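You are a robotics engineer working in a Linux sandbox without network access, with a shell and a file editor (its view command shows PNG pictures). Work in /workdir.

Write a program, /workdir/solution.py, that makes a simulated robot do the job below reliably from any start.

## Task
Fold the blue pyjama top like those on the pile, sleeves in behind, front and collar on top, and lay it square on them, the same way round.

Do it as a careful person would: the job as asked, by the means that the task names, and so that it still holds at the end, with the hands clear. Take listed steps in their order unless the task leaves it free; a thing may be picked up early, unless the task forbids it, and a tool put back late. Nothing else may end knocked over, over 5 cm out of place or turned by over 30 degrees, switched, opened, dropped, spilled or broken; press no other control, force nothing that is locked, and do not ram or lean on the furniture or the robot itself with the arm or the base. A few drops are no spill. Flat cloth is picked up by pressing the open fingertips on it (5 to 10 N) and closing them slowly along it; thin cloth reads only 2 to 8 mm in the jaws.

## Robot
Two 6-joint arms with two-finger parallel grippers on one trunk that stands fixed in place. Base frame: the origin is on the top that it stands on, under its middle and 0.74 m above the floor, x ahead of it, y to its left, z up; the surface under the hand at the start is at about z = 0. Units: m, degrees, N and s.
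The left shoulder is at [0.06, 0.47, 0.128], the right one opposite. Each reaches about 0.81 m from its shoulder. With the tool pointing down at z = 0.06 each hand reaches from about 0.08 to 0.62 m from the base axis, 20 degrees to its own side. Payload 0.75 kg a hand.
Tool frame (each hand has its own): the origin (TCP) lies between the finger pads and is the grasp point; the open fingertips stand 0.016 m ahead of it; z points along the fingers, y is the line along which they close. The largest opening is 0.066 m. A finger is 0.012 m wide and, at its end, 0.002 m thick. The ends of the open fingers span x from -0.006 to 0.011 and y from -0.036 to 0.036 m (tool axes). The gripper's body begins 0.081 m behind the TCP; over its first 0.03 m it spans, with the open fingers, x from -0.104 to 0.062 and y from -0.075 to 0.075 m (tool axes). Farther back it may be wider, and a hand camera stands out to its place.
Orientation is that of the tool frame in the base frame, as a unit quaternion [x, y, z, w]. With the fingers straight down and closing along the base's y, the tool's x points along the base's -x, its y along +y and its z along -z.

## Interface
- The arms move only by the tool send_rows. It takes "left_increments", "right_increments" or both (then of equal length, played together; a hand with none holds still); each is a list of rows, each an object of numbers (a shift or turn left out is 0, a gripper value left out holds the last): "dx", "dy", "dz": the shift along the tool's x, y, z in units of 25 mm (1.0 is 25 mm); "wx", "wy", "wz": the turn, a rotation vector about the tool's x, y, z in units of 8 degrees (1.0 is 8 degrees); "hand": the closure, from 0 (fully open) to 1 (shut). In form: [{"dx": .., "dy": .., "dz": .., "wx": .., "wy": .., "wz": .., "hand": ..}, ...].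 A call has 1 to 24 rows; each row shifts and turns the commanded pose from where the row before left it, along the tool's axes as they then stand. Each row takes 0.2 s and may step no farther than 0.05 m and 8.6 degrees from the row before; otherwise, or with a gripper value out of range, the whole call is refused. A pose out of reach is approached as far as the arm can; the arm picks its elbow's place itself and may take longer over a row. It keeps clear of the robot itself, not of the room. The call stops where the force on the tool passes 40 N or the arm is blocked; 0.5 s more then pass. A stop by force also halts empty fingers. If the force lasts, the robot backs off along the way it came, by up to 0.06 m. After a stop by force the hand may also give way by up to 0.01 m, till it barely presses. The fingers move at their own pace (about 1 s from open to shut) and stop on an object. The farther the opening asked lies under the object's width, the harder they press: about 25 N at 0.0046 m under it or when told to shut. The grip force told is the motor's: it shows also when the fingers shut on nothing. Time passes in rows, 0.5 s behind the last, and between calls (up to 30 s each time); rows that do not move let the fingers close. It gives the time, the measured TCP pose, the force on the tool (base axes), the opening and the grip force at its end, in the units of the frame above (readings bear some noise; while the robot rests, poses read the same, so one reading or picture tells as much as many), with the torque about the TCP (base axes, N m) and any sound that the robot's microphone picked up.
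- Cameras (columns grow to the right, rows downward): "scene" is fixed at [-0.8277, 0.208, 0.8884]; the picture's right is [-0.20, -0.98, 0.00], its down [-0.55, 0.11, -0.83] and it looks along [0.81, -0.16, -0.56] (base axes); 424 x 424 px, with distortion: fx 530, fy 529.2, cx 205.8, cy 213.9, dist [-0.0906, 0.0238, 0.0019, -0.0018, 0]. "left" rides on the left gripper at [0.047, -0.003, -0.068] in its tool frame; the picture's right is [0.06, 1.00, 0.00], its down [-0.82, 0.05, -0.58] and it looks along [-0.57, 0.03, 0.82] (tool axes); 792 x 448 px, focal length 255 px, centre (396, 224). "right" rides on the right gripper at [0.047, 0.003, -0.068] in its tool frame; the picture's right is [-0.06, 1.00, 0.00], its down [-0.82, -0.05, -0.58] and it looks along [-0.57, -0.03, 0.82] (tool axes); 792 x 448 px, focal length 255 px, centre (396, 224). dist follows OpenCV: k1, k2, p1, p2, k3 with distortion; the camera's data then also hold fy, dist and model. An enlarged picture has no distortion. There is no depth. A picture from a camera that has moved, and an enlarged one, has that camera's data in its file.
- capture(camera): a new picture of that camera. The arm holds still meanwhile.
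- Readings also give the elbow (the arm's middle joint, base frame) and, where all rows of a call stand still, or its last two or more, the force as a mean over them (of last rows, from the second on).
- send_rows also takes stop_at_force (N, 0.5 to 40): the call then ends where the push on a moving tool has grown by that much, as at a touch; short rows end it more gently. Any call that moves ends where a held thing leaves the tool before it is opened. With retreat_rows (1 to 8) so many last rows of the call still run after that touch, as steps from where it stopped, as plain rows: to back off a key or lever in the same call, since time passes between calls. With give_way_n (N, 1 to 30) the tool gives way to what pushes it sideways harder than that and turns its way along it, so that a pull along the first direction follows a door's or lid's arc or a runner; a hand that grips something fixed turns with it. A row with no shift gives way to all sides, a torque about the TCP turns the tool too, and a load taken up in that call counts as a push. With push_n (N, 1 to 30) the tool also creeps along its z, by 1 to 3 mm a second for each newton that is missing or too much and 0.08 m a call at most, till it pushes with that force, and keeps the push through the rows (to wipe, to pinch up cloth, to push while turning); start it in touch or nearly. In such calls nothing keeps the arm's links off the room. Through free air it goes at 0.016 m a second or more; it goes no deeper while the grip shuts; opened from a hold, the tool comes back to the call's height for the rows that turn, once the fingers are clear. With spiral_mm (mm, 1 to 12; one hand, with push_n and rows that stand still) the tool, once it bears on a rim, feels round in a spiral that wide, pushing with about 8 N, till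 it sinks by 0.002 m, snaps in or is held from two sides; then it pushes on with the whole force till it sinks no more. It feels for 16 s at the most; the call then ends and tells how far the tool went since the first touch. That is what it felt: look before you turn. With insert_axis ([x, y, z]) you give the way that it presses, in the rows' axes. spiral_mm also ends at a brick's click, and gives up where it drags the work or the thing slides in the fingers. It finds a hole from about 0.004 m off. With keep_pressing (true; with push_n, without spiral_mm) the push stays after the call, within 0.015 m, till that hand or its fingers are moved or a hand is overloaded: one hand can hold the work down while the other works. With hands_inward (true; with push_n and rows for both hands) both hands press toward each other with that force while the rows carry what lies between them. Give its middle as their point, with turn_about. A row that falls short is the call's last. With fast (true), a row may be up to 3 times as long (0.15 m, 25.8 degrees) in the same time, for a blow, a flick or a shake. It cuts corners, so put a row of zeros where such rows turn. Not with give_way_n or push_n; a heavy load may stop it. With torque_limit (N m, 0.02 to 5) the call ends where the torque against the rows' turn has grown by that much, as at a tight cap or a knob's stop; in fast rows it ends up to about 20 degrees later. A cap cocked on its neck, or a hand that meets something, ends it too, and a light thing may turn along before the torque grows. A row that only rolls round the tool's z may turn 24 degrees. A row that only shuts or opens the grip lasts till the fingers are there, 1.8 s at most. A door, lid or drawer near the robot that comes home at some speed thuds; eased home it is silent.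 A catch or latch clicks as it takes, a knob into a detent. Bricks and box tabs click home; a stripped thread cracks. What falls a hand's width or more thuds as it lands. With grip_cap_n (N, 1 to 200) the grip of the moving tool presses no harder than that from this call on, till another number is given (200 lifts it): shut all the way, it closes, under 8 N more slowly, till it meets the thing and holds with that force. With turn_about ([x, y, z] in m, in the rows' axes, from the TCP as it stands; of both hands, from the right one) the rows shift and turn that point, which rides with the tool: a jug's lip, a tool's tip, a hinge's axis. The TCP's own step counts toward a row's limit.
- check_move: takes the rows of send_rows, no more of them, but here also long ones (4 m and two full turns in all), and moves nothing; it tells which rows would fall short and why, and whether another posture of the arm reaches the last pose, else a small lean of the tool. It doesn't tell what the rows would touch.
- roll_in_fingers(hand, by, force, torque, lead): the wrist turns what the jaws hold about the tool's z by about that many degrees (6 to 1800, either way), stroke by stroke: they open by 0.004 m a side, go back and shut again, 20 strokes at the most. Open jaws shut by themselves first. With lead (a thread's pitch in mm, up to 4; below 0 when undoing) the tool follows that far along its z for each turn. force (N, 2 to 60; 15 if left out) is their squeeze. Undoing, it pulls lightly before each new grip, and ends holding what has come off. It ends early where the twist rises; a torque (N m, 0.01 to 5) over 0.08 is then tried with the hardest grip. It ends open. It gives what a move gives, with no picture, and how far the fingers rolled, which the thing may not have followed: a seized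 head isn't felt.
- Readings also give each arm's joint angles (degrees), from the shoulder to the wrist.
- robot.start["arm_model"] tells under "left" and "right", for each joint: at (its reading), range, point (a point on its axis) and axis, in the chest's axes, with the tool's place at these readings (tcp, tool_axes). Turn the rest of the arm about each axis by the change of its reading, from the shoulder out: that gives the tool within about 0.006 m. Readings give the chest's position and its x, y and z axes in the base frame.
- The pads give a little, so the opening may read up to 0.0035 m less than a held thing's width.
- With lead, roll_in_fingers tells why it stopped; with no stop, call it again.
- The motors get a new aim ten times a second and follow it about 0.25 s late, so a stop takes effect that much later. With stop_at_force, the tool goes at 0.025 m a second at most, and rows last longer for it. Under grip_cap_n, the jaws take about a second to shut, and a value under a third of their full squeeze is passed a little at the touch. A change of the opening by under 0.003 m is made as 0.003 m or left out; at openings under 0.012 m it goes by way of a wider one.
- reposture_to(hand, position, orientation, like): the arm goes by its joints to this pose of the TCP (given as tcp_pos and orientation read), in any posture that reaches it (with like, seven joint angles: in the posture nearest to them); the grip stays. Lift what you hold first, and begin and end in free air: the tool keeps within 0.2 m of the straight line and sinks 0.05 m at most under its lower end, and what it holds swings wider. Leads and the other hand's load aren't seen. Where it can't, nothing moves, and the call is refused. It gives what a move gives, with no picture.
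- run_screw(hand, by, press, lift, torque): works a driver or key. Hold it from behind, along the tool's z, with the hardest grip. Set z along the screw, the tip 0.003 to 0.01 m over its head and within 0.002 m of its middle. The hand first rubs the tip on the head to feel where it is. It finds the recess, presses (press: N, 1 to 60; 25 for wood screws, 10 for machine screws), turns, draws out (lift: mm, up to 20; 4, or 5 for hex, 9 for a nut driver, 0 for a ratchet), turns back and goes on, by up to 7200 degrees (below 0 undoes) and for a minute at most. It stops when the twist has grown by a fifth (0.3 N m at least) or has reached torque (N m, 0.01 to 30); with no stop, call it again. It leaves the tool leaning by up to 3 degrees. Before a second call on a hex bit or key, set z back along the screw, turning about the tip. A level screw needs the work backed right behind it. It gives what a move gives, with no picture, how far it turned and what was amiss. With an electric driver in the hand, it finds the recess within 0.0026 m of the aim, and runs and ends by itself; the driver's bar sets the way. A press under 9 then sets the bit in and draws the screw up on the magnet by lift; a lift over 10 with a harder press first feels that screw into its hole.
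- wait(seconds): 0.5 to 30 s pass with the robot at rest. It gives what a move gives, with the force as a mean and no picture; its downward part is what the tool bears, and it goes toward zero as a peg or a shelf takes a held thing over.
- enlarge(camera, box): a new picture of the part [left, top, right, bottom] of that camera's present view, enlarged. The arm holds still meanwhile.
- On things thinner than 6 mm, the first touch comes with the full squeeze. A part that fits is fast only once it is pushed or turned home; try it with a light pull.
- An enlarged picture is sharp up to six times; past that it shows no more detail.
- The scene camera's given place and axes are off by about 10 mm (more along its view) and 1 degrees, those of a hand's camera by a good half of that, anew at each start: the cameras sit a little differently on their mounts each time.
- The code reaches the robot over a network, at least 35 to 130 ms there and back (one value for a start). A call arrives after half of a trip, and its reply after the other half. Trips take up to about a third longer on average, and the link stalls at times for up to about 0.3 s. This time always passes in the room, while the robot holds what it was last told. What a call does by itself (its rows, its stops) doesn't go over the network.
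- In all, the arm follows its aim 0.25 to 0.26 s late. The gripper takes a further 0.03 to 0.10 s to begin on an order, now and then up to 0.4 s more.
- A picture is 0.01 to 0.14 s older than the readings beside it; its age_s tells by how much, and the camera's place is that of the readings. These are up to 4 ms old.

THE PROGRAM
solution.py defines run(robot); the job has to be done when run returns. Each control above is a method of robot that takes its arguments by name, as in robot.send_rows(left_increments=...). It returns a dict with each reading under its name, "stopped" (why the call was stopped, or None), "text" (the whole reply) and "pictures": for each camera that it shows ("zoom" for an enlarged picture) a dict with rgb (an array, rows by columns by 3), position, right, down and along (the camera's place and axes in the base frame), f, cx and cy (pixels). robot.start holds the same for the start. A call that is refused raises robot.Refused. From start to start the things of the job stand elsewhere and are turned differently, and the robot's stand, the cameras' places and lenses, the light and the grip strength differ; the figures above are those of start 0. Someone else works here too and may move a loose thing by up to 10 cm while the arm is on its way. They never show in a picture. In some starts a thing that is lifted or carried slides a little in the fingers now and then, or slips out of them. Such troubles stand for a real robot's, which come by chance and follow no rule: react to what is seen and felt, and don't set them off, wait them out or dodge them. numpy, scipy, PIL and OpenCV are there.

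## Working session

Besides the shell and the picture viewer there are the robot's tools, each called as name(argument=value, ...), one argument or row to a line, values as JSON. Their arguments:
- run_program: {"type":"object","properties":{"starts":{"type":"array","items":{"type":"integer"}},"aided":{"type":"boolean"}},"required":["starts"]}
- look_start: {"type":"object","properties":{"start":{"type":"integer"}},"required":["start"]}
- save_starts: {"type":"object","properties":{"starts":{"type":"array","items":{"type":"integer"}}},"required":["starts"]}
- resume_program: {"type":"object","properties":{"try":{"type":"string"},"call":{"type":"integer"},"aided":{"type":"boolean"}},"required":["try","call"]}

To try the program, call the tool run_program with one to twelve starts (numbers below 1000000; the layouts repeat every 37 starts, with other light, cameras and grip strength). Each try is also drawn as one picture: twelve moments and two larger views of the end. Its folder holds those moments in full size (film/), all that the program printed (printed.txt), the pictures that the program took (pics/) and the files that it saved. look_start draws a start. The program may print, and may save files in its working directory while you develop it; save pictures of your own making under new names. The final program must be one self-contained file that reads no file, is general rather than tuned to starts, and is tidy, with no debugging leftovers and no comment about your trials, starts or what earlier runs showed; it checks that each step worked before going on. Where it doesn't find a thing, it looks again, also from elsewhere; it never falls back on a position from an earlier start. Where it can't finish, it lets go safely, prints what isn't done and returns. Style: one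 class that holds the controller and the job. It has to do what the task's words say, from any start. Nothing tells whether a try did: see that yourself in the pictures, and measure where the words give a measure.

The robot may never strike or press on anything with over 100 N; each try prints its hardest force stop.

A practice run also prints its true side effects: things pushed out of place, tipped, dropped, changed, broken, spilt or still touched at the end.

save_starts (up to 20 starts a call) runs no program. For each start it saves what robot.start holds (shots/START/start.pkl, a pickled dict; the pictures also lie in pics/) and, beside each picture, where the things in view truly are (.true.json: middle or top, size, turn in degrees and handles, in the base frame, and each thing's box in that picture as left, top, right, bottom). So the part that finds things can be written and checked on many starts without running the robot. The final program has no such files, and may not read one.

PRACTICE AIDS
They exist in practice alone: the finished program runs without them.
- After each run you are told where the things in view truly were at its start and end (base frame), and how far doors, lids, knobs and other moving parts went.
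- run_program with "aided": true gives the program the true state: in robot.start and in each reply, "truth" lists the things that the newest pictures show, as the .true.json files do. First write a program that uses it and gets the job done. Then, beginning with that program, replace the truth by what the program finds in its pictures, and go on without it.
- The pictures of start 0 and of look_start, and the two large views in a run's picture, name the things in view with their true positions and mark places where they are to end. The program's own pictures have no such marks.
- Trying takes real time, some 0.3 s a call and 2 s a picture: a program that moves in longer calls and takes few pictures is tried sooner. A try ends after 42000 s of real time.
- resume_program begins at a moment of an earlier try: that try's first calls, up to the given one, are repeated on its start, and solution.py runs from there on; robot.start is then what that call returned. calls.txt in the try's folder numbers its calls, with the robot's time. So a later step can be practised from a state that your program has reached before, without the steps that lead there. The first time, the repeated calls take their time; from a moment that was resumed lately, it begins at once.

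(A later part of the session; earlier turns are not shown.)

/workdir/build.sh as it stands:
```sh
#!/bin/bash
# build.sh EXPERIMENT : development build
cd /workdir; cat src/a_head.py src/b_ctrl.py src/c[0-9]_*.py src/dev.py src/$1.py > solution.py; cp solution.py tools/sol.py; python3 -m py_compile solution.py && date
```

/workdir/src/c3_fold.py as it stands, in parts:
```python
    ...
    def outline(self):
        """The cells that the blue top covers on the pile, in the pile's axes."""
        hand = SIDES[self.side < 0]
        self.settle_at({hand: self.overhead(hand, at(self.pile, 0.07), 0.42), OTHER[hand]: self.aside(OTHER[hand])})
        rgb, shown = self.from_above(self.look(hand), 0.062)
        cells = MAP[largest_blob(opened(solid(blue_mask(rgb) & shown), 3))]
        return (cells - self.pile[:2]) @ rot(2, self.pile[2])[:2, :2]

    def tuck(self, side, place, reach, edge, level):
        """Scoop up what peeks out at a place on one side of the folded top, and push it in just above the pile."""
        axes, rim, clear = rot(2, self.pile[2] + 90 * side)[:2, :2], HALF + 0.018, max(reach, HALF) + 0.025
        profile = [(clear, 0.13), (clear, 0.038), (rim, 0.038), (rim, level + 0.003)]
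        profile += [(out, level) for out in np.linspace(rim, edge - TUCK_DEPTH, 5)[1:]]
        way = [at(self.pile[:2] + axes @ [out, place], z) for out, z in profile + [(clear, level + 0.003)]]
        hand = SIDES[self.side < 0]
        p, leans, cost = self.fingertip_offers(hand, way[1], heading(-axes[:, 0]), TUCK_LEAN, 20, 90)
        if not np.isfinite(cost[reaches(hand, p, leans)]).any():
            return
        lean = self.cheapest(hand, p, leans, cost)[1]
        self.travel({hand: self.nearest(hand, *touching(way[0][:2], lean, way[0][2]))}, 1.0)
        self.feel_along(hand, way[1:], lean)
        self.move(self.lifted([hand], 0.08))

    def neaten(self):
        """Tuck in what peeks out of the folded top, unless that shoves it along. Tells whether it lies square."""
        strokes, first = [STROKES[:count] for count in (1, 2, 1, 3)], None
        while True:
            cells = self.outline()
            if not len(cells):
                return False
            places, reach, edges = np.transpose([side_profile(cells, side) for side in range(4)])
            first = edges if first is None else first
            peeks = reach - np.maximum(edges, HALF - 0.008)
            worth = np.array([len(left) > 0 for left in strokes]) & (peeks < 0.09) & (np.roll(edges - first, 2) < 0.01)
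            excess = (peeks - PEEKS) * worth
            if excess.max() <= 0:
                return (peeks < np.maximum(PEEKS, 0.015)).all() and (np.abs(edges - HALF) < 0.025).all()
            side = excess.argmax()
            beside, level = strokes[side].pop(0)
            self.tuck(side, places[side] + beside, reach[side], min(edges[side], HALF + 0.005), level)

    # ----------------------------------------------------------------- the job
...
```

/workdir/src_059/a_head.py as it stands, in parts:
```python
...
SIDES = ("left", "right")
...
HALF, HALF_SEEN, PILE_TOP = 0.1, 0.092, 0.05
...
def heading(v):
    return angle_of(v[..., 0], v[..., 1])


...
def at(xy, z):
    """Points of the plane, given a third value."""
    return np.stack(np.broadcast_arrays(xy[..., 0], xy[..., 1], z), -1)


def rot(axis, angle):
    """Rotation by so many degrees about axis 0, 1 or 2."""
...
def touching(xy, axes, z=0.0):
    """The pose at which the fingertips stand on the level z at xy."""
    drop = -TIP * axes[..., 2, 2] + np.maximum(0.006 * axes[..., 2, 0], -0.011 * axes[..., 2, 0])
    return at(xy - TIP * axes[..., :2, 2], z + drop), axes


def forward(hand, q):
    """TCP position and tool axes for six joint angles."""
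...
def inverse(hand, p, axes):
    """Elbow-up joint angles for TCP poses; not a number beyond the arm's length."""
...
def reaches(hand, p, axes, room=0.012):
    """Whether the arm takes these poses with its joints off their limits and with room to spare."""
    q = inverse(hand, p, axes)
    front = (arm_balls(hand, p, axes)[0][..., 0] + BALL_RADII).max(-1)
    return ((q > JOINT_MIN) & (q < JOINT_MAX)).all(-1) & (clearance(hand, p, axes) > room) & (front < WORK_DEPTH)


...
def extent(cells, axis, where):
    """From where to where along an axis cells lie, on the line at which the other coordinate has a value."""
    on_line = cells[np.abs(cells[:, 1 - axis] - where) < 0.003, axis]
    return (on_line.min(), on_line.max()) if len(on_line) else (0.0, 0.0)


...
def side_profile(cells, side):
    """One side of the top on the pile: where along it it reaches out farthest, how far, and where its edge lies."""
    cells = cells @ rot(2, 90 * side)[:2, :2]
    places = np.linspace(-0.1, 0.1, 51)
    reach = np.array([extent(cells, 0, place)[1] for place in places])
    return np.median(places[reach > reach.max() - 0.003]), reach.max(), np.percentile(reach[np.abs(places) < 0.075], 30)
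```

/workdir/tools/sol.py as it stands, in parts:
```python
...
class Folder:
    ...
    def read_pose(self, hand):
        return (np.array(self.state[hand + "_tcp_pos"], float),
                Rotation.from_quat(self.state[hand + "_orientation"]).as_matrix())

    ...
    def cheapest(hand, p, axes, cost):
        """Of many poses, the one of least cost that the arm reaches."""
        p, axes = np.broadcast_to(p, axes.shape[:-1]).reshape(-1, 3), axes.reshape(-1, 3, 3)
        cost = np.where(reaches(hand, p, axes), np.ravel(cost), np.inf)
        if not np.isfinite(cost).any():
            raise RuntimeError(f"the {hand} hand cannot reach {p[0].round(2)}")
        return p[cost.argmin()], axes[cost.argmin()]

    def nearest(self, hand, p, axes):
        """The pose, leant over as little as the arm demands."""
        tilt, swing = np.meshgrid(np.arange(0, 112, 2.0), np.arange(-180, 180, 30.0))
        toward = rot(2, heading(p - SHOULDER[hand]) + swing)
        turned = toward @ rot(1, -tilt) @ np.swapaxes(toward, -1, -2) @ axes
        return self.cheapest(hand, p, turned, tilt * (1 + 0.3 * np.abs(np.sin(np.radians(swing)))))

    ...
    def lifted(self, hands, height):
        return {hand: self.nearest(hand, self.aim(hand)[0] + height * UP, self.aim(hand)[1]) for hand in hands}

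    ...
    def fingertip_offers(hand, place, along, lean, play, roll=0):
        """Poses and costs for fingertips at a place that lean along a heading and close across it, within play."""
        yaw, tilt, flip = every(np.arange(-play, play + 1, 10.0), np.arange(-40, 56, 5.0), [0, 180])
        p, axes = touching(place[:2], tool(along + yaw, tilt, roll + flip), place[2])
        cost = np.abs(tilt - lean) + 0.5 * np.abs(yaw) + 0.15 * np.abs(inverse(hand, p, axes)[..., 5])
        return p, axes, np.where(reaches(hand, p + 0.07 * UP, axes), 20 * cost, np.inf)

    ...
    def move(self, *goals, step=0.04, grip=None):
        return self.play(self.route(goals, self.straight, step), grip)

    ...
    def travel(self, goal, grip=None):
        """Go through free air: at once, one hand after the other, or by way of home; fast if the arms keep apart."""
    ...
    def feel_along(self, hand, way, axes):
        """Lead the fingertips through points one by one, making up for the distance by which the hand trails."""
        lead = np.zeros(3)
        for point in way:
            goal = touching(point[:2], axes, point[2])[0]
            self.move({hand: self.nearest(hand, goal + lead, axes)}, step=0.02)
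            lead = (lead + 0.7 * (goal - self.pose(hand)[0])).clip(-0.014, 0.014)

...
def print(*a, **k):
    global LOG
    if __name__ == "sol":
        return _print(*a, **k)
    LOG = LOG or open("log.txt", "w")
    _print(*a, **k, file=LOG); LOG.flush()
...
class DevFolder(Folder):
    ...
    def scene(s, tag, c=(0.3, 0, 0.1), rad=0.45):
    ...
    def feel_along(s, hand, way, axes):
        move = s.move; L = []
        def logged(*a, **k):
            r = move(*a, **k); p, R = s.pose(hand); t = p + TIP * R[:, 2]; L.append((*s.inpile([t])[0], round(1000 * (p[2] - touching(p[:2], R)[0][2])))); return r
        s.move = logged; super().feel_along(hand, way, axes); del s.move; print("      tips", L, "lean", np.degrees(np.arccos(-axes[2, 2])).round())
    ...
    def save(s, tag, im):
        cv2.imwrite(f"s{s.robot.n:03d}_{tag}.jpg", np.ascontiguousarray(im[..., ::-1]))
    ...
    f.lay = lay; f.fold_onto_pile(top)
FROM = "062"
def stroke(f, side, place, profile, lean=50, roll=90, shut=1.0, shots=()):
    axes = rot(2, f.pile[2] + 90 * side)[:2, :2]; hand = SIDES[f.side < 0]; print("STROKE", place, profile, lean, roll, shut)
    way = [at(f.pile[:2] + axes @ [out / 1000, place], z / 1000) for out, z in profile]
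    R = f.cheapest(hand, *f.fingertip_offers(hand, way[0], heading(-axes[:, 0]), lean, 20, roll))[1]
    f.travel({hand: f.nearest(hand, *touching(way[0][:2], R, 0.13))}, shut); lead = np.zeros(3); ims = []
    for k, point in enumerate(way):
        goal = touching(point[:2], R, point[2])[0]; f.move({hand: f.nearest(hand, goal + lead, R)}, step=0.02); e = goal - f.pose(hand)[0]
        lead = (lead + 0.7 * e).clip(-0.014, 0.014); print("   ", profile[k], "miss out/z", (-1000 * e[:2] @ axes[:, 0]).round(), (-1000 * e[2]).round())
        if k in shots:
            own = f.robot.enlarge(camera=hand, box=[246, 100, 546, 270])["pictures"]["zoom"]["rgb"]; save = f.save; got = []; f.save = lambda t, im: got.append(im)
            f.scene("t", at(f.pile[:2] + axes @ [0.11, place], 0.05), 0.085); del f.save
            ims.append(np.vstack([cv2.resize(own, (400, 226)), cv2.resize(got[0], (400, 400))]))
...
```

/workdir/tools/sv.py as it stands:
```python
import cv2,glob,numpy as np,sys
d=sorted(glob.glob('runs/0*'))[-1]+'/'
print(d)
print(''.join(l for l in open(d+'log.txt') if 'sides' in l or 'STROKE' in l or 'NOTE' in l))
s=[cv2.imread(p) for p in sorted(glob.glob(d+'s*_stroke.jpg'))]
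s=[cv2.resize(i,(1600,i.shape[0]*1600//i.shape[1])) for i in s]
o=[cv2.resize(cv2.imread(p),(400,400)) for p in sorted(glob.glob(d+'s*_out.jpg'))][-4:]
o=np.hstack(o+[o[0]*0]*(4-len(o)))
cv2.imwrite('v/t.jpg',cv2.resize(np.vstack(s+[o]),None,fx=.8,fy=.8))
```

```bash
cd /workdir; for f in runs/05[89]*/re/log.txt runs/06[0-2]*/re/log.txt; do if grep -q TUCK $f; then echo $f; grep -E "sides|TUCK|tips" $f | sed -E 's/tips.*lean/lean/; s/pile \[.*//' | tr -d '\n' | sed 's/   sides/\n   sides/g; s/  */ /g'; echo; fi; done; grep -n "^def touching" -A10 src/a_head.py; grep -n "def cheapest" -A14 src/b_ctrl.py; sed -n 108,120p src/a_head.py
```

```text
runs/058_start1104/re/log.txt

 sides [(70, 104, 89), (78, 118, 99), (0, 114, 112), (-52, 104, 89)] TUCK [1. 0.078 0.118 0.099 0.058] lean 40.0
 sides [(70, 104, 90), (72, 114, 98), (-4, 114, 112), (-50, 104, 89)] 
runs/058_start1107/re/log.txt

 sides [(74, 108, 95), (90, 113, 93), (-72, 113, 98), (-10, 95, 91)] TUCK [1. 0.09 0.113 0.093 0.058] lean 35.0
 sides [(66, 106, 96), (58, 106, 93), (-74, 113, 98), (-6, 95, 92)] 
runs/060_start1128/re/log.txt

 sides [(-72, 106, 95), (86, 124, 106), (-86, 112, 95), (78, 94, 83)] TUCK [1. 0.086 0.124 0.105 0.058] lean 45.0
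 sides [(-72, 106, 95), (38, 121, 104), (-76, 112, 95), (78, 94, 84)] 
runs/062_start1152/re/log.txt

 sides [(38, 106, 102), (78, 114, 94), (-36, 111, 106), (76, 102, 80)] TUCK [1. 0.078 0.114 0.094 0.058] lean 35.0
 sides [(38, 106, 102), (68, 103, 92), (-50, 112, 106), (78, 102, 80)] 
runs/062_start1158/re/log.txt

 sides [(24, 105, 102), (72, 114, 96), (-66, 122, 113), (-44, 108, 90)] TUCK [ 3. -0.044 0.108 0.09 0.058] lean 50.0
 sides [(32, 105, 102), (72, 114, 96), (-62, 121, 113), (76, 94, 86)] TUCK [1. 0.072 0.114 0.096 0.058] lean 35.0
 sides [(26, 105, 102), (46, 107, 93), (-58, 121, 113), (72, 96, 87)] 
runs/062_start1161/re/log.txt

 sides [(50, 113, 104), (78, 116, 97), (4, 112, 110), (-48, 96, 81)] TUCK [1. 0.078 0.116 0.097 0.058] lean 35.0
 sides [(44, 111, 104), (68, 113, 99), (-6, 112, 109), (-46, 96, 82)] 
runs/062_start1167/re/log.txt

 sides [(52, 111, 102), (84, 115, 96), (-82, 107, 99), (-24, 108, 96)] TUCK [1. 0.084 0.115 0.096 0.058] lean 30.0
 sides [(52, 111, 102), (70, 106, 95), (-80, 108, 99), (-26, 108, 96)] 
runs/062_start1170/re/log.txt

 sides [(88, 99, 89), (90, 120, 101), (-68, 107, 92), (-54, 101, 86)] TUCK [1. 0.09 0.12 0.101 0.058] lean 30.0
 sides [(90, 99, 89), (86, 110, 101), (-64, 107, 92), (-54, 101, 86)] 
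runs/062_start1173/re/log.txt

 sides [(50, 116, 108), (74, 111, 95), (-20, 102, 100), (-12, 115, 95)] TUCK [ 3. -0.012 0.115 0.095 0.058] lean 50.0
 sides [(48, 115, 108), (74, 111, 95), (-20, 102, 100), (-12, 115, 93)] TUCK [ 3. -0.024 0.115 0.093 0.062] lean 50.0
 sides [(44, 115, 108), (74, 111, 95), (-22, 103, 100), (-8, 115, 92)] TUCK [3. 0.004 0.115 0.092 0.059] lean 50.0
 sides [(50, 116, 108), (74, 111, 95), (-24, 102, 100), (-8, 115, 93)] 
runs/062_start1179/re/log.txt

 sides [(48, 112, 106), (30, 114, 102), (-22, 107, 105), (-24, 106, 91)] TUCK [ 3. -0.024 0.106 0.091 0.058] lean 50.0
 sides [(44, 112, 106), (30, 114, 102), (-16, 107, 105), (-24, 106, 91)] TUCK [ 3. -0.036 0.106 0.091 0.062] lean 50.0
 sides [(46, 112, 106), (36, 112, 101), (-18, 106, 105), (-22, 104, 91)] 
176:def touching(xy, axes, z=0.0):
177-    """The pose at which the fingertips stand on the level z at xy."""
178-    drop = -TIP * axes[..., 2, 2] + np.maximum(0.006 * axes[..., 2, 0], -0.011 * axes[..., 2, 0])
179-    return at(xy - TIP * axes[..., :2, 2], z + drop), axes
180-
181-
182-def forward(hand, q):
183-    """TCP position and tool axes for six joint angles."""
184-    s = -SIGN[hand]
185-    upper = rot(2, s * q[..., 0]) @ rot(1, q[..., 1])
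186-    fore = upper @ rot(1, q[..., 2] - 90.0)
52:    def cheapest(hand, p, axes, cost):
53-        """Of many poses, the one of least cost that the arm reaches."""
54-        p, axes = np.broadcast_to(p, axes.shape[:-1]).reshape(-1, 3), axes.reshape(-1, 3, 3)
55-        cost = np.where(reaches(hand, p, axes), np.ravel(cost), np.inf)
56-        if not np.isfinite(cost).any():
57-            raise RuntimeError(f"the {hand} hand cannot reach {p[0].round(2)}")
58-        return p[cost.argmin()], axes[cost.argmin()]
59-
60-    def nearest(self, hand, p, axes):
61-        """The pose, leant over as little as the arm demands."""
62-        tilt, swing = np.meshgrid(np.arange(0, 112, 2.0), np.arange(-180, 180, 30.0))
63-        toward = rot(2, heading(p - SHOULDER[hand]) + swing)
64-        turned = toward @ rot(1, -tilt) @ np.swapaxes(toward, -1, -2) @ axes
65-        return self.cheapest(hand, p, turned, tilt * (1 + 0.3 * np.abs(np.sin(np.radians(swing)))))
66-
DRIFT = {1: (0.009, 0.0), -1: (0.003, 0.0)}

# The hands draw apart by this share of their height, so that the cloth stays taut between them.
TAUT = 0.02

# How far cloth may peek out on each side of the folded top before it is tucked in; how deep, and at what lean.
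PEEKS, TUCK_DEPTH, TUCK_LEAN = np.array([0.016, 0.018, 0.018, 0.013]), 0.015, 50

# Successive strokes on one side: how far beside the peak each is made, and at what height.
STROKES = [(0.0, 0.058), (-0.012, 0.062), (0.012, 0.059)]

# The map of the table: its columns run along x and its rows along y.
CELL, MAP_CORNER, MAP_SHAPE = 0.002, np.array([-0.2, -0.7]), (700, 450)
```

```bash
cd /workdir; grep -n "^from\|^import" src/a_head.py; python - <<'E'
import re
p='src/a_head.py'; s=open(p).read()
old=s[s.index("# How far cloth may peek out"):s.index("# The map of the table")]
new='''# How far cloth may peek out on each side of the folded top before it is tucked in, and the lean of the hand for that.
PEEKS, TUCK_LEAN = np.array([0.016, 0.018, 0.018, 0.013]), 55

# Successive strokes on each side: how far from the pile the fingertips rise, at what height they go in, and how deep.
GENTLE = (0.018, 0.058, 0.015)
STROKES = [[GENTLE], [GENTLE, GENTLE], [GENTLE], [(0.005, 0.065, 0.023), (0.005, 0.062, 0.03), (0.005, 0.066, 0.033)]]

'''
s=s.replace(old,new)
old=s[s.index('    """One side of the top on the pile: where'):]
old=old[:old.index("30)\n")+4]
new='''    """One side of the top on the pile: where its farthest lobe is, how far that reaches, and where its edge lies."""
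    cells = cells @ rot(2, 90 * side)[:2, :2]
    places = np.linspace(-0.1, 0.1, 51)
    reach = np.array([extent(cells, 0, place)[1] for place in places])
    edge = np.percentile(reach[np.abs(places) < 0.075], 30)
    lobes = ndimage.label(reach > (2 * reach.max() + edge) / 3)[0]
    return places[lobes == lobes[reach.argmax()]].mean(), reach.max(), edge
'''
s=s.replace(old,new); open(p,'w').write(s)
p='src/c3_fold.py'; s=open(p).read()
old=s[s.index("    def tuck("):s.index("    def neaten")]
new='''    def tuck(self, side, place, reach, edge, gap, level, depth):
        """Scoop up what peeks out at a place on one side of the folded top, and push it in just above the pile.

        The more upright the hand has to stand, the less deep it goes, lest it shove the uppermost layer along.
        """
        axes, rim, clear = rot(2, self.pile[2] + 90 * side)[:2, :2], HALF + gap, max(reach, HALF) + 0.025
        hand, beside = SIDES[self.side < 0], self.pile[:2] + axes @ [clear, place]
        p, leans, cost = self.fingertip_offers(hand, at(beside, 0.038), heading(-axes[:, 0]), TUCK_LEAN, 20, 90)
        if not np.isfinite(cost[reaches(hand, p, leans)]).any():
            return
        lean = self.cheapest(hand, p, leans, cost)[1]
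        depth = np.clip(0.028 * (lean[:2, 2] @ axes[:, 0]) / lean[2, 2], 0.005, depth)
        profile = [(clear, 0.036), (rim, 0.036), (rim, 0.061)]
        profile += [(out, level) for out in np.linspace(rim, edge - depth, 5)[1:]] + [(clear, level + 0.003)]
        self.travel({hand: self.nearest(hand, *touching(beside, lean, 0.13))}, 1.0)
        self.feel_along(hand, [at(self.pile[:2] + axes @ [out, place], z) for out, z in profile], lean)
        self.move(self.lifted([hand], 0.08))

'''
s=s.replace(old,new)
s=s.replace("strokes, first = [STROKES[:count] for count in (1, 2, 1, 3)], None","strokes, first = [list(series) for series in STROKES], None")
s=s.replace('''            beside, level = strokes[side].pop(0)
            self.tuck(side, places[side] + beside, reach[side], min(edges[side], HALF + 0.005), level)
''','''            self.tuck(side, places[side], reach[side], min(edges[side], HALF + 0.005), *strokes[side].pop(0))
''')
open(p,'w').write(s)
open('src/e35.py','w').write('''FROM = "062"
def experiment(f):
    f.command = {h: f.read_pose(h) for h in SIDES}
    for h in SIDES: f.command[h] = forward(h, inverse(h, *f.read_pose(h)) + f.lead[h])
    ims = []; outline = f.outline
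    def both():
        c = outline(); got = []; f.save = lambda t, im: got.append(im)
        f.scene("t", at(f.pile[:2], 0.05), 0.16); del f.save; ims.append(cv2.resize(got[0], (400, 400))); return c
    f.outline = both
    print("NOTE", f.neaten())
    f.save("stroke", np.hstack(ims + [ims[0] * 0] * (4 - len(ims))))
''')
E
grep -n "ndimage" src/a_head.py | head -3; grep -n "^def tool" -A6 src/a_head.py; ./build.sh e35
```

```text
2:import itertools
4:import cv2
5:import numpy as np
6:from scipy import ndimage
7:from scipy.optimize import least_squares
8:from scipy.spatial.transform import Rotation
9:from scipy.stats import theilslopes
6:from scipy import ndimage
289:    labels, count = ndimage.label(mask, np.ones((3, 3)))
317:    return ndimage.binary_fill_holes(closed(opened(mask, 1), 9))
172:def tool(yaw, lean=0.0, roll=0.0):
173-    """Fingers down, leaning toward the heading yaw and closing across it, then rolled."""
174-    return rot(2, yaw) @ rot(1, 180.0 - lean) @ rot(2, -roll)
175-
176-
177-def touching(xy, axes, z=0.0):
178-    """The pose at which the fingertips stand on the level z at xy."""
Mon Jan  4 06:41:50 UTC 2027
```

resume_program(
  try="062_start1173",
  call=234,
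  aided=true,
)

```text
start 1173: the program ran to its end; ended at 313 s after 33 calls; force stops 0; side effects: pyjama pile was pushed out of place; picture: runs/068_start1173/film.png
truly, at the start (base frame, m): blue pyjama top middle [0.186, -0.197, 0.028], its own corners (two of the hem, then the upper outer ends) [[0.187, -0.293, 0.004], [0.119, -0.095, 0.002], [0.19, -0.181, 0.001], [0.208, -0.189, 0.001]], the middle of its top edge [0.111, -0.184, 0.002], 15% lying open; folded pink pyjama top middle [0.305, 0.228, 0.039], turned 85.0 degrees; folded green pyjama top middle [0.295, 0.216, 0.013], turned 82.0 degrees
truly, at the end (base frame, m): blue pyjama top middle [0.253, 0.22, 0.066], its own corners (two of the hem, then the upper outer ends) [[0.316, 0.24, 0.056], [0.234, 0.241, 0.065], [0.185, 0.163, 0.057], [0.327, 0.122, 0.053]], the middle of its top edge [0.246, 0.109, 0.058], 23% lying open; folded pink pyjama top middle [0.253, 0.205, 0.039], turned -175.0 degrees; folded green pyjama top middle [0.263, 0.21, 0.013], turned 179.0 degrees
```

```bash
cd /workdir; python tools/sv.py; grep -E "TUCK|tips" $(ls -d runs/0* | tail -1)/log.txt
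```

```text
runs/068_start1173/
   sides [(50, 115, 108), (72, 111, 95), (-48, 102, 100), (-26, 115, 94)] pile [   0.253    0.205 -175.   ] seen [   0.246    0.211 -174.959]
   sides [(52, 116, 108), (72, 111, 95), (-52, 102, 100), (-8, 107, 92)] pile [   0.253    0.205 -175.   ] seen [   0.246    0.211 -174.959]
   sides [(52, 116, 108), (72, 111, 95), (-48, 102, 100), (-48, 103, 88)] pile [   0.253    0.205 -175.   ] seen [   0.246    0.211 -174.959]
NOTE True

TUCK [ 3.    -0.026  0.115  0.094  0.005  0.065  0.023]
      tips [(-17, -145, 33), (-16, -112, 32), (-20, -111, 61), (-20, -103, 66), (-20, -95, 65), (-21, -87, 66), (-19, -79, 65), (-20, -145, 67)] lean 55.0
TUCK [ 3.    -0.008  0.107  0.092  0.005  0.062  0.03 ]
      tips [(1, -138, 33), (1, -112, 33), (-3, -111, 61), (-1, -101, 63), (-2, -91, 63), (-2, -80, 62), (-3, -70, 62), (-2, -137, 64)] lean 55.0
```

View /workdir/v/t.jpg

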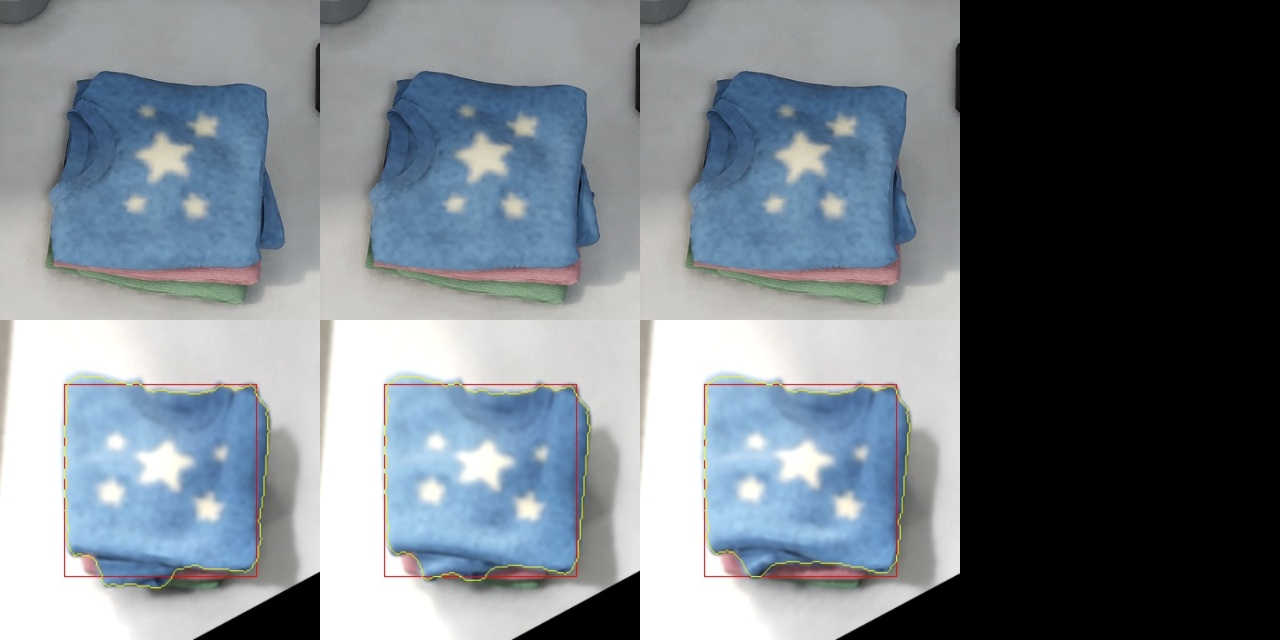

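```bash
cd /workdir; sed -i 's/\[(0.005, 0.065, 0.023), (0.005, 0.062, 0.03), (0.005, 0.066, 0.033)\]/[(0.005, 0.064, 0.031), (0.005, 0.061, 0.027)]/' src/a_head.py; grep -n "^STROKES" src/a_head.py; ./build.sh e35; ls runs/062_start1179/re | grep pkl | tail -8
```

```text
118:STROKES = [[GENTLE], [GENTLE, GENTLE], [GENTLE], [(0.005, 0.064, 0.031), (0.005, 0.061, 0.027)]]
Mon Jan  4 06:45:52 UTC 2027
k236_194.7.pkl
k251_210.5.pkl
k266_226.3.pkl
k285_242.1.pkl
k306_288.5.pkl
k311_283.2.pkl
k319_301.6.pkl
k332_314.7.pkl
```

resume_program(
  try="062_start1179",
  call=305,
  aided=true,
)

```text
start 1179: the program ran to its end; ended at 400 s after 19 calls; force stops 0; side effects: pyjama pile was pushed out of place; picture: runs/069_start1179/film.png
truly, at the start (base frame, m): blue pyjama top middle [0.263, -0.088, 0.028], its own corners (two of the hem, then the upper outer ends) [[0.272, -0.184, 0.004], [0.189, 0.009, 0.002], [0.267, -0.071, 0.001], [0.284, -0.078, 0.001]], the middle of its top edge [0.188, -0.081, 0.002], 15% lying open; folded pink pyjama top middle [0.315, 0.423, 0.039], turned 94.0 degrees; folded green pyjama top middle [0.317, 0.409, 0.013], turned 91.0 degrees
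truly, at the end (base frame, m): blue pyjama top middle [0.256, 0.227, 0.066], its own corners (two of the hem, then the upper outer ends) [[0.316, 0.218, 0.055], [0.202, 0.277, 0.054], [0.195, 0.149, 0.053], [0.326, 0.133, 0.053]], the middle of its top edge [0.242, 0.114, 0.057], 23% lying open; folded pink pyjama top middle [0.255, 0.216, 0.039], turned -178.0 degrees; folded green pyjama top middle [0.265, 0.223, 0.013], turned -178.0 degrees
```

```bash
cd /workdir; python tools/sv.py; grep -E "TUCK|tips" $(ls -d runs/0* | tail -1)/log.txt
```

```text
runs/069_start1179/
   sides [(44, 112, 106), (34, 114, 102), (-14, 107, 105), (-26, 106, 91)] pile [   0.255    0.216 -178.   ] seen [   0.259    0.216 -177.616]
   sides [(44, 112, 104), (34, 114, 102), (-12, 107, 104), (70, 93, 84)] pile [   0.255    0.216 -178.   ] seen [   0.259    0.216 -177.616]
NOTE True

TUCK [ 3.    -0.026  0.106  0.091  0.005  0.064  0.031]
      tips [(-27, -130, 34), (-28, -105, 33), (-28, -104, 59), (-29, -94, 65), (-30, -83, 64), (-29, -72, 64), (-30, -61, 64), (-33, -129, 70)] lean 55.0
```

View /workdir/v/t.jpg

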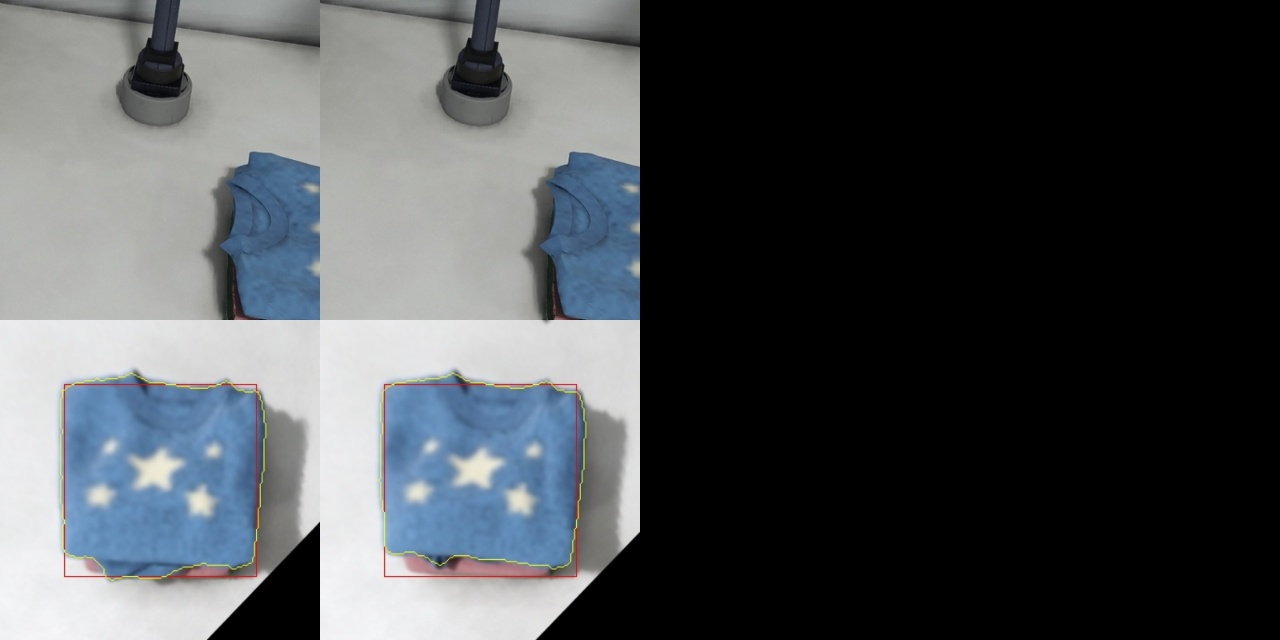

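```bash
cd /workdir; grep -n "^HALF\|HALF =" src/a_head.py; for f in runs/05[89]*/re/log.txt runs/06[0-2]*/re/log.txt; do s=$(echo $f | sed -E 's/.*start([0-9]+).*/\1/'); echo $s L$((s%37)) $(grep -m1 sides $f | sed -E 's/ pile.*//'); done
```

```text
40:HALF, HALF_SEEN, PILE_TOP = 0.1, 0.092, 0.05
1074 L1 sides [(40, 102, 98), (86, 112, 100), (-12, 118, 113), (-22, 95, 84)]
1077 L4 sides [(50, 100, 92), (58, 103, 93), (-18, 119, 115), (60, 96, 88)]
1080 L7 sides [(10, 108, 103), (78, 98, 88), (26, 104, 101), (34, 102, 95)]
1083 L10 sides [(-58, 114, 106), (46, 101, 92), (-52, 107, 93), (60, 97, 92)]
1086 L13 sides [(84, 102, 87), (70, 104, 93), (-30, 113, 111), (56, 97, 89)]
1089 L16 sides [(74, 105, 97), (42, 114, 99), (-80, 106, 89), (-50, 97, 87)]
1092 L19 sides [(68, 110, 102), (-6, 103, 93), (-60, 118, 104), (-38, 110, 100)]
1095 L22 sides [(26, 104, 101), (58, 105, 86), (-56, 110, 104), (82, 99, 83)]
1098 L25 sides [(44, 107, 102), (78, 113, 100), (-8, 116, 115), (78, 97, 83)]
1101 L28 sides [(54, 103, 96), (58, 113, 99), (40, 117, 113), (-22, 99, 88)]
1104 L31 sides [(70, 104, 89), (78, 118, 99), (0, 114, 112), (-52, 104, 89)]
1107 L34 sides [(74, 108, 95), (90, 113, 93), (-72, 113, 98), (-10, 95, 91)]
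1110 L0 sides [(-60, 112, 100), (74, 99, 88), (-48, 98, 87), (62, 98, 92)]
1113 L3 sides [(74, 100, 89), (72, 104, 90), (-46, 112, 102), (-58, 100, 89)]
1116 L6 sides [(-70, 108, 95), (80, 106, 93), (-54, 104, 90), (78, 92, 85)]
1119 L9 sides [(46, 109, 105), (24, 105, 98), (-6, 119, 115), (80, 97, 87)]
1122 L12 sides [(0, 110, 99), (50, 107, 97), (-56, 107, 94), (56, 96, 90)]
1125 L15 sides [(38, 108, 103), (50, 103, 94), (-28, 106, 102), (84, 99, 88)]
1128 L18 sides [(-72, 106, 95), (86, 124, 106), (-86, 112, 95), (78, 94, 83)]
1131 L21 sides [(50, 113, 107), (34, 105, 96), (-40, 95, 91), (86, 99, 89)]
1134 L24 sides [(-72, 112, 100), (46, 109, 87), (-74, 106, 97), (-34, 101, 93)]
1137 L27 sides [(34, 110, 106), (42, 112, 100), (-10, 113, 111), (-56, 100, 91)]
1140 L30 sides [(54, 108, 101), (36, 111, 101), (-32, 110, 107), (52, 98, 94)]
1143 L33 sides [(2, 112, 109), (74, 116, 101), (-52, 104, 96), (-18, 102, 89)]
1149 L2 sides [(26, 121, 117), (28, 105, 97), (26, 106, 103), (90, 97, 88)]
1152 L5 sides [(38, 106, 102), (78, 114, 94), (-36, 111, 106), (76, 102, 80)]
1155 L8 sides [(68, 109, 101), (60, 115, 99), (-38, 106, 103), (66, 93, 80)]
1158 L11 sides [(24, 105, 102), (72, 114, 96), (-66, 122, 113), (-44, 108, 90)]
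1161 L14 sides [(50, 113, 104), (78, 116, 97), (4, 112, 110), (-48, 96, 81)]
1164 L17 sides [(16, 109, 105), (78, 104, 96), (2, 111, 108), (86, 96, 86)]
1167 L20 sides [(52, 111, 102), (84, 115, 96), (-82, 107, 99), (-24, 108, 96)]
1170 L23 sides [(88, 99, 89), (90, 120, 101), (-68, 107, 92), (-54, 101, 86)]
1173 L26 sides [(50, 116, 108), (74, 111, 95), (-20, 102, 100), (-12, 115, 95)]
1176 L29 sides [(48, 113, 106), (66, 112, 106), (-30, 107, 102), (64, 95, 86)]
1179 L32 sides [(48, 112, 106), (30, 114, 102), (-22, 107, 105), (-24, 106, 91)]
1182 L35 sides [(64, 103, 92), (74, 107, 92), (-82, 104, 89), (-12, 102, 93)]
```

```bash
cd /workdir; python - <<'E'
p='src/c3_fold.py'; s=open(p).read()
s=s.replace('''        depth = np.clip(0.028 * (lean[:2, 2] @ axes[:, 0]) / lean[2, 2], 0.005, depth)
''','''        slope = (lean[:2, 2] @ axes[:, 0]) / lean[2, 2]
        inmost = max(edge - np.clip(0.028 * slope, 0.005, depth), HALF - 0.036)
''')
s=s.replace("np.linspace(rim, edge - depth, 5)","np.linspace(rim, inmost, 5)")
open(p,'w').write(s)
E
./build.sh e35
```

```text
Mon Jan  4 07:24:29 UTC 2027
```

resume_program(
  try="062_start1179",
  call=305,
  aided=true,
)

```text
start 1179: the program ran to its end; ended at 400 s after 19 calls; force stops 0; side effects: pyjama pile was pushed out of place; picture: runs/070_start1179/film.png
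truly, at the start (base frame, m): blue pyjama top middle [0.263, -0.088, 0.028], its own corners (two of the hem, then the upper outer ends) [[0.272, -0.184, 0.004], [0.189, 0.009, 0.002], [0.267, -0.071, 0.001], [0.284, -0.078, 0.001]], the middle of its top edge [0.188, -0.081, 0.002], 15% lying open; folded pink pyjama top middle [0.315, 0.423, 0.039], turned 94.0 degrees; folded green pyjama top middle [0.317, 0.409, 0.013], turned 91.0 degrees
truly, at the end (base frame, m): blue pyjama top middle [0.256, 0.228, 0.066], its own corners (two of the hem, then the upper outer ends) [[0.316, 0.218, 0.055], [0.201, 0.278, 0.054], [0.195, 0.149, 0.053], [0.326, 0.133, 0.053]], the middle of its top edge [0.242, 0.114, 0.057], 23% lying open; folded pink pyjama top middle [0.255, 0.216, 0.039], turned -178.0 degrees; folded green pyjama top middle [0.265, 0.223, 0.013], turned -178.0 degrees
```

```bash
cd /workdir; python tools/sv.py; cp v/t.jpg v/t1.jpg; grep -E "TUCK|tips" $(ls -d runs/0* | tail -1)/log.txt; cat final.sh; ./build.sh e26; ./final.sh; diff final_059.py solution.py; awk 'length>120' solution.py; python -m pyflakes solution.py 2>&1 | head; ls -d runs/*start118[4-9] runs/*start119* runs/*start12?? 2>/dev/null
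```

```text
runs/070_start1179/
   sides [(44, 112, 106), (34, 114, 102), (-12, 107, 105), (-26, 106, 91)] pile [   0.255    0.216 -178.   ] seen [   0.259    0.216 -177.616]
   sides [(46, 112, 106), (34, 114, 102), (-8, 107, 104), (76, 93, 85)] pile [   0.255    0.216 -178.   ] seen [   0.259    0.216 -177.616]
NOTE True

TUCK [ 3.    -0.026  0.106  0.091  0.005  0.064  0.031]
      tips [(-27, -130, 34), (-28, -105, 33), (-27, -103, 59), (-29, -95, 65), (-32, -85, 65), (-30, -75, 65), (-30, -64, 64), (-29, -129, 68)] lean 55.0
#!/bin/bash
# final.sh : the build without development aids
cd /workdir; cat src/a_head.py src/b_ctrl.py src/c[0-9]_*.py src/z_run.py > solution.py; python3 -m py_compile solution.py && date
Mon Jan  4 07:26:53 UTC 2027
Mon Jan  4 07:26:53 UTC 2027
113,114c113,114
< # How far cloth may peek out on each side of the folded top before it is tucked in; how deep, and at what lean.
< PEEKS, TUCK_DEPTH, TUCK_LEAN = np.array([0.016, 0.018, 0.018, 0.013]), 0.015, 50
---
> # How far cloth may peek out on each side of the folded top before it is tucked in, and the lean of the hand for that.
> PEEKS, TUCK_LEAN = np.array([0.016, 0.018, 0.018, 0.013]), 55
116,117c116,118
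< # Successive strokes on one side: how far beside the peak each is made, and at what height.
< STROKES = [(0.0, 0.058), (-0.012, 0.062), (0.012, 0.059)]
---
> # Successive strokes on each side: how far from the pile the fingertips rise, at what height they go in, and how deep.
> GENTLE = (0.018, 0.058, 0.015)
> STROKES = [[GENTLE], [GENTLE, GENTLE], [GENTLE], [(0.005, 0.064, 0.031), (0.005, 0.061, 0.027)]]
465c466
<     """One side of the top on the pile: where along it it reaches out farthest, how far, and where its edge lies."""
---
>     """One side of the top on the pile: where its farthest lobe is, how far that reaches, and where its edge lies."""
469c470,472
<     return np.median(places[reach > reach.max() - 0.003]), reach.max(), np.percentile(reach[np.abs(places) < 0.075], 30)
---
>     edge = np.percentile(reach[np.abs(places) < 0.075], 30)
>     lobes = ndimage.label(reach > (2 * reach.max() + edge) / 3)[0]
>     return places[lobes == lobes[reach.argmax()]].mean(), reach.max(), edge
1362,1369c1365,1372
<     def tuck(self, side, place, reach, edge, level):
<         """Scoop up what peeks out at a place on one side of the folded top, and push it in just above the pile."""
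<         axes, rim, clear = rot(2, self.pile[2] + 90 * side)[:2, :2], HALF + 0.018, max(reach, HALF) + 0.025
<         profile = [(clear, 0.13), (clear, 0.038), (rim, 0.038), (rim, level + 0.003)]
<         profile += [(out, level) for out in np.linspace(rim, edge - TUCK_DEPTH, 5)[1:]]
<         way = [at(self.pile[:2] + axes @ [out, place], z) for out, z in profile + [(clear, level + 0.003)]]
<         hand = SIDES[self.side < 0]
<         p, leans, cost = self.fingertip_offers(hand, way[1], heading(-axes[:, 0]), TUCK_LEAN, 20, 90)
---
>     def tuck(self, side, place, reach, edge, gap, level, depth):
>         """Scoop up what peeks out at a place on one side of the folded top, and push it in just above the pile.
> 
>         The more upright the hand has to stand, the less deep it goes, lest it shove the uppermost layer along.
>         """
>         axes, rim, clear = rot(2, self.pile[2] + 90 * side)[:2, :2], HALF + gap, max(reach, HALF) + 0.025
>         hand, beside = SIDES[self.side < 0], self.pile[:2] + axes @ [clear, place]
>         p, leans, cost = self.fingertip_offers(hand, at(beside, 0.038), heading(-axes[:, 0]), TUCK_LEAN, 20, 90)
1373,1374c1376,1381
<         self.travel({hand: self.nearest(hand, *touching(way[0][:2], lean, way[0][2]))}, 1.0)
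<         self.feel_along(hand, way[1:], lean)
---
>         slope = (lean[:2, 2] @ axes[:, 0]) / lean[2, 2]
>         inmost = max(edge - np.clip(0.028 * slope, 0.005, depth), HALF - 0.036)
>         profile = [(clear, 0.036), (rim, 0.036), (rim, 0.061)]
>         profile += [(out, level) for out in np.linspace(rim, inmost, 5)[1:]] + [(clear, level + 0.003)]
>         self.travel({hand: self.nearest(hand, *touching(beside, lean, 0.13))}, 1.0)
>         self.feel_along(hand, [at(self.pile[:2] + axes @ [out, place], z) for out, z in profile], lean)
1379c1386
<         strokes, first = [STROKES[:count] for count in (1, 2, 1, 3)], None
---
>         strokes, first = [list(series) for series in STROKES], None
1392,1393c1399
<             beside, level = strokes[side].pop(0)
<             self.tuck(side, places[side] + beside, reach[side], min(edges[side], HALF + 0.005), level)
---
>             self.tuck(side, places[side], reach[side], min(edges[side], HALF + 0.005), *strokes[side].pop(0))
python3.13: No module named pyflakes
runs/016_start119
```

View /workdir/v/t1.jpg

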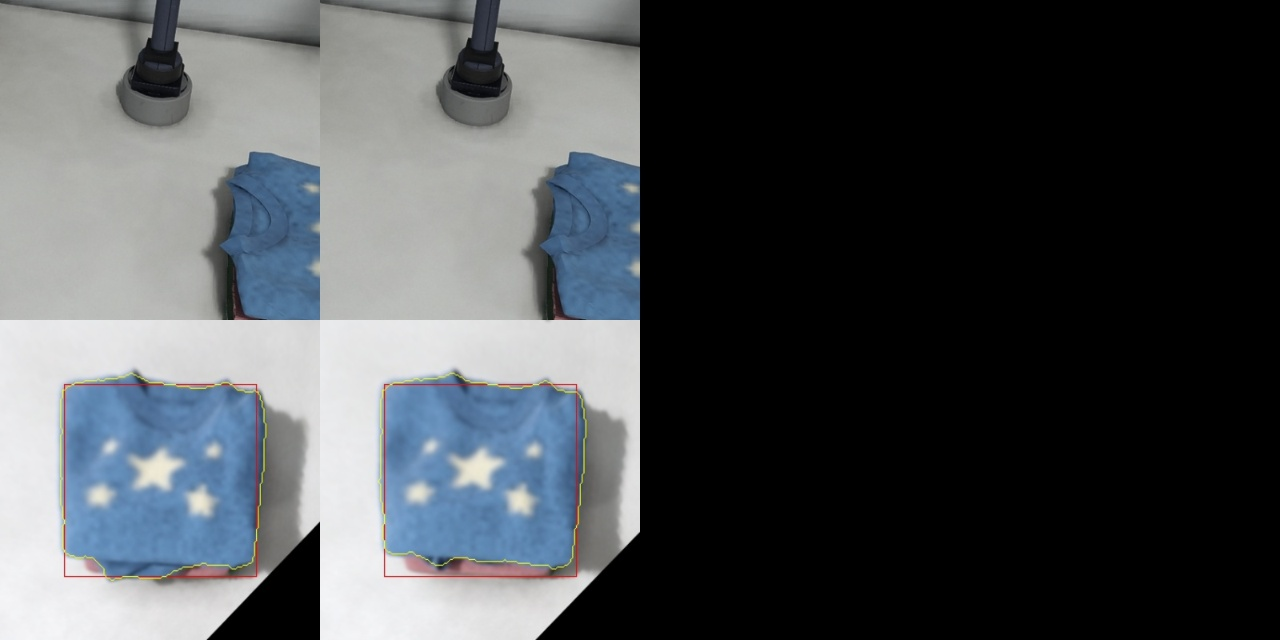

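```bash
cd /workdir; cp solution.py final_071.py; cp -r src src_071; grep -c "truth\|pickle\|imwrite\|open(" solution.py; grep -n "truth\|pickle\|imwrite\| open(" solution.py; tail -5 solution.py
```

```text
0
                print(f"{lack}: {trouble}.")


def run(robot):
    Folder(robot).work()
```

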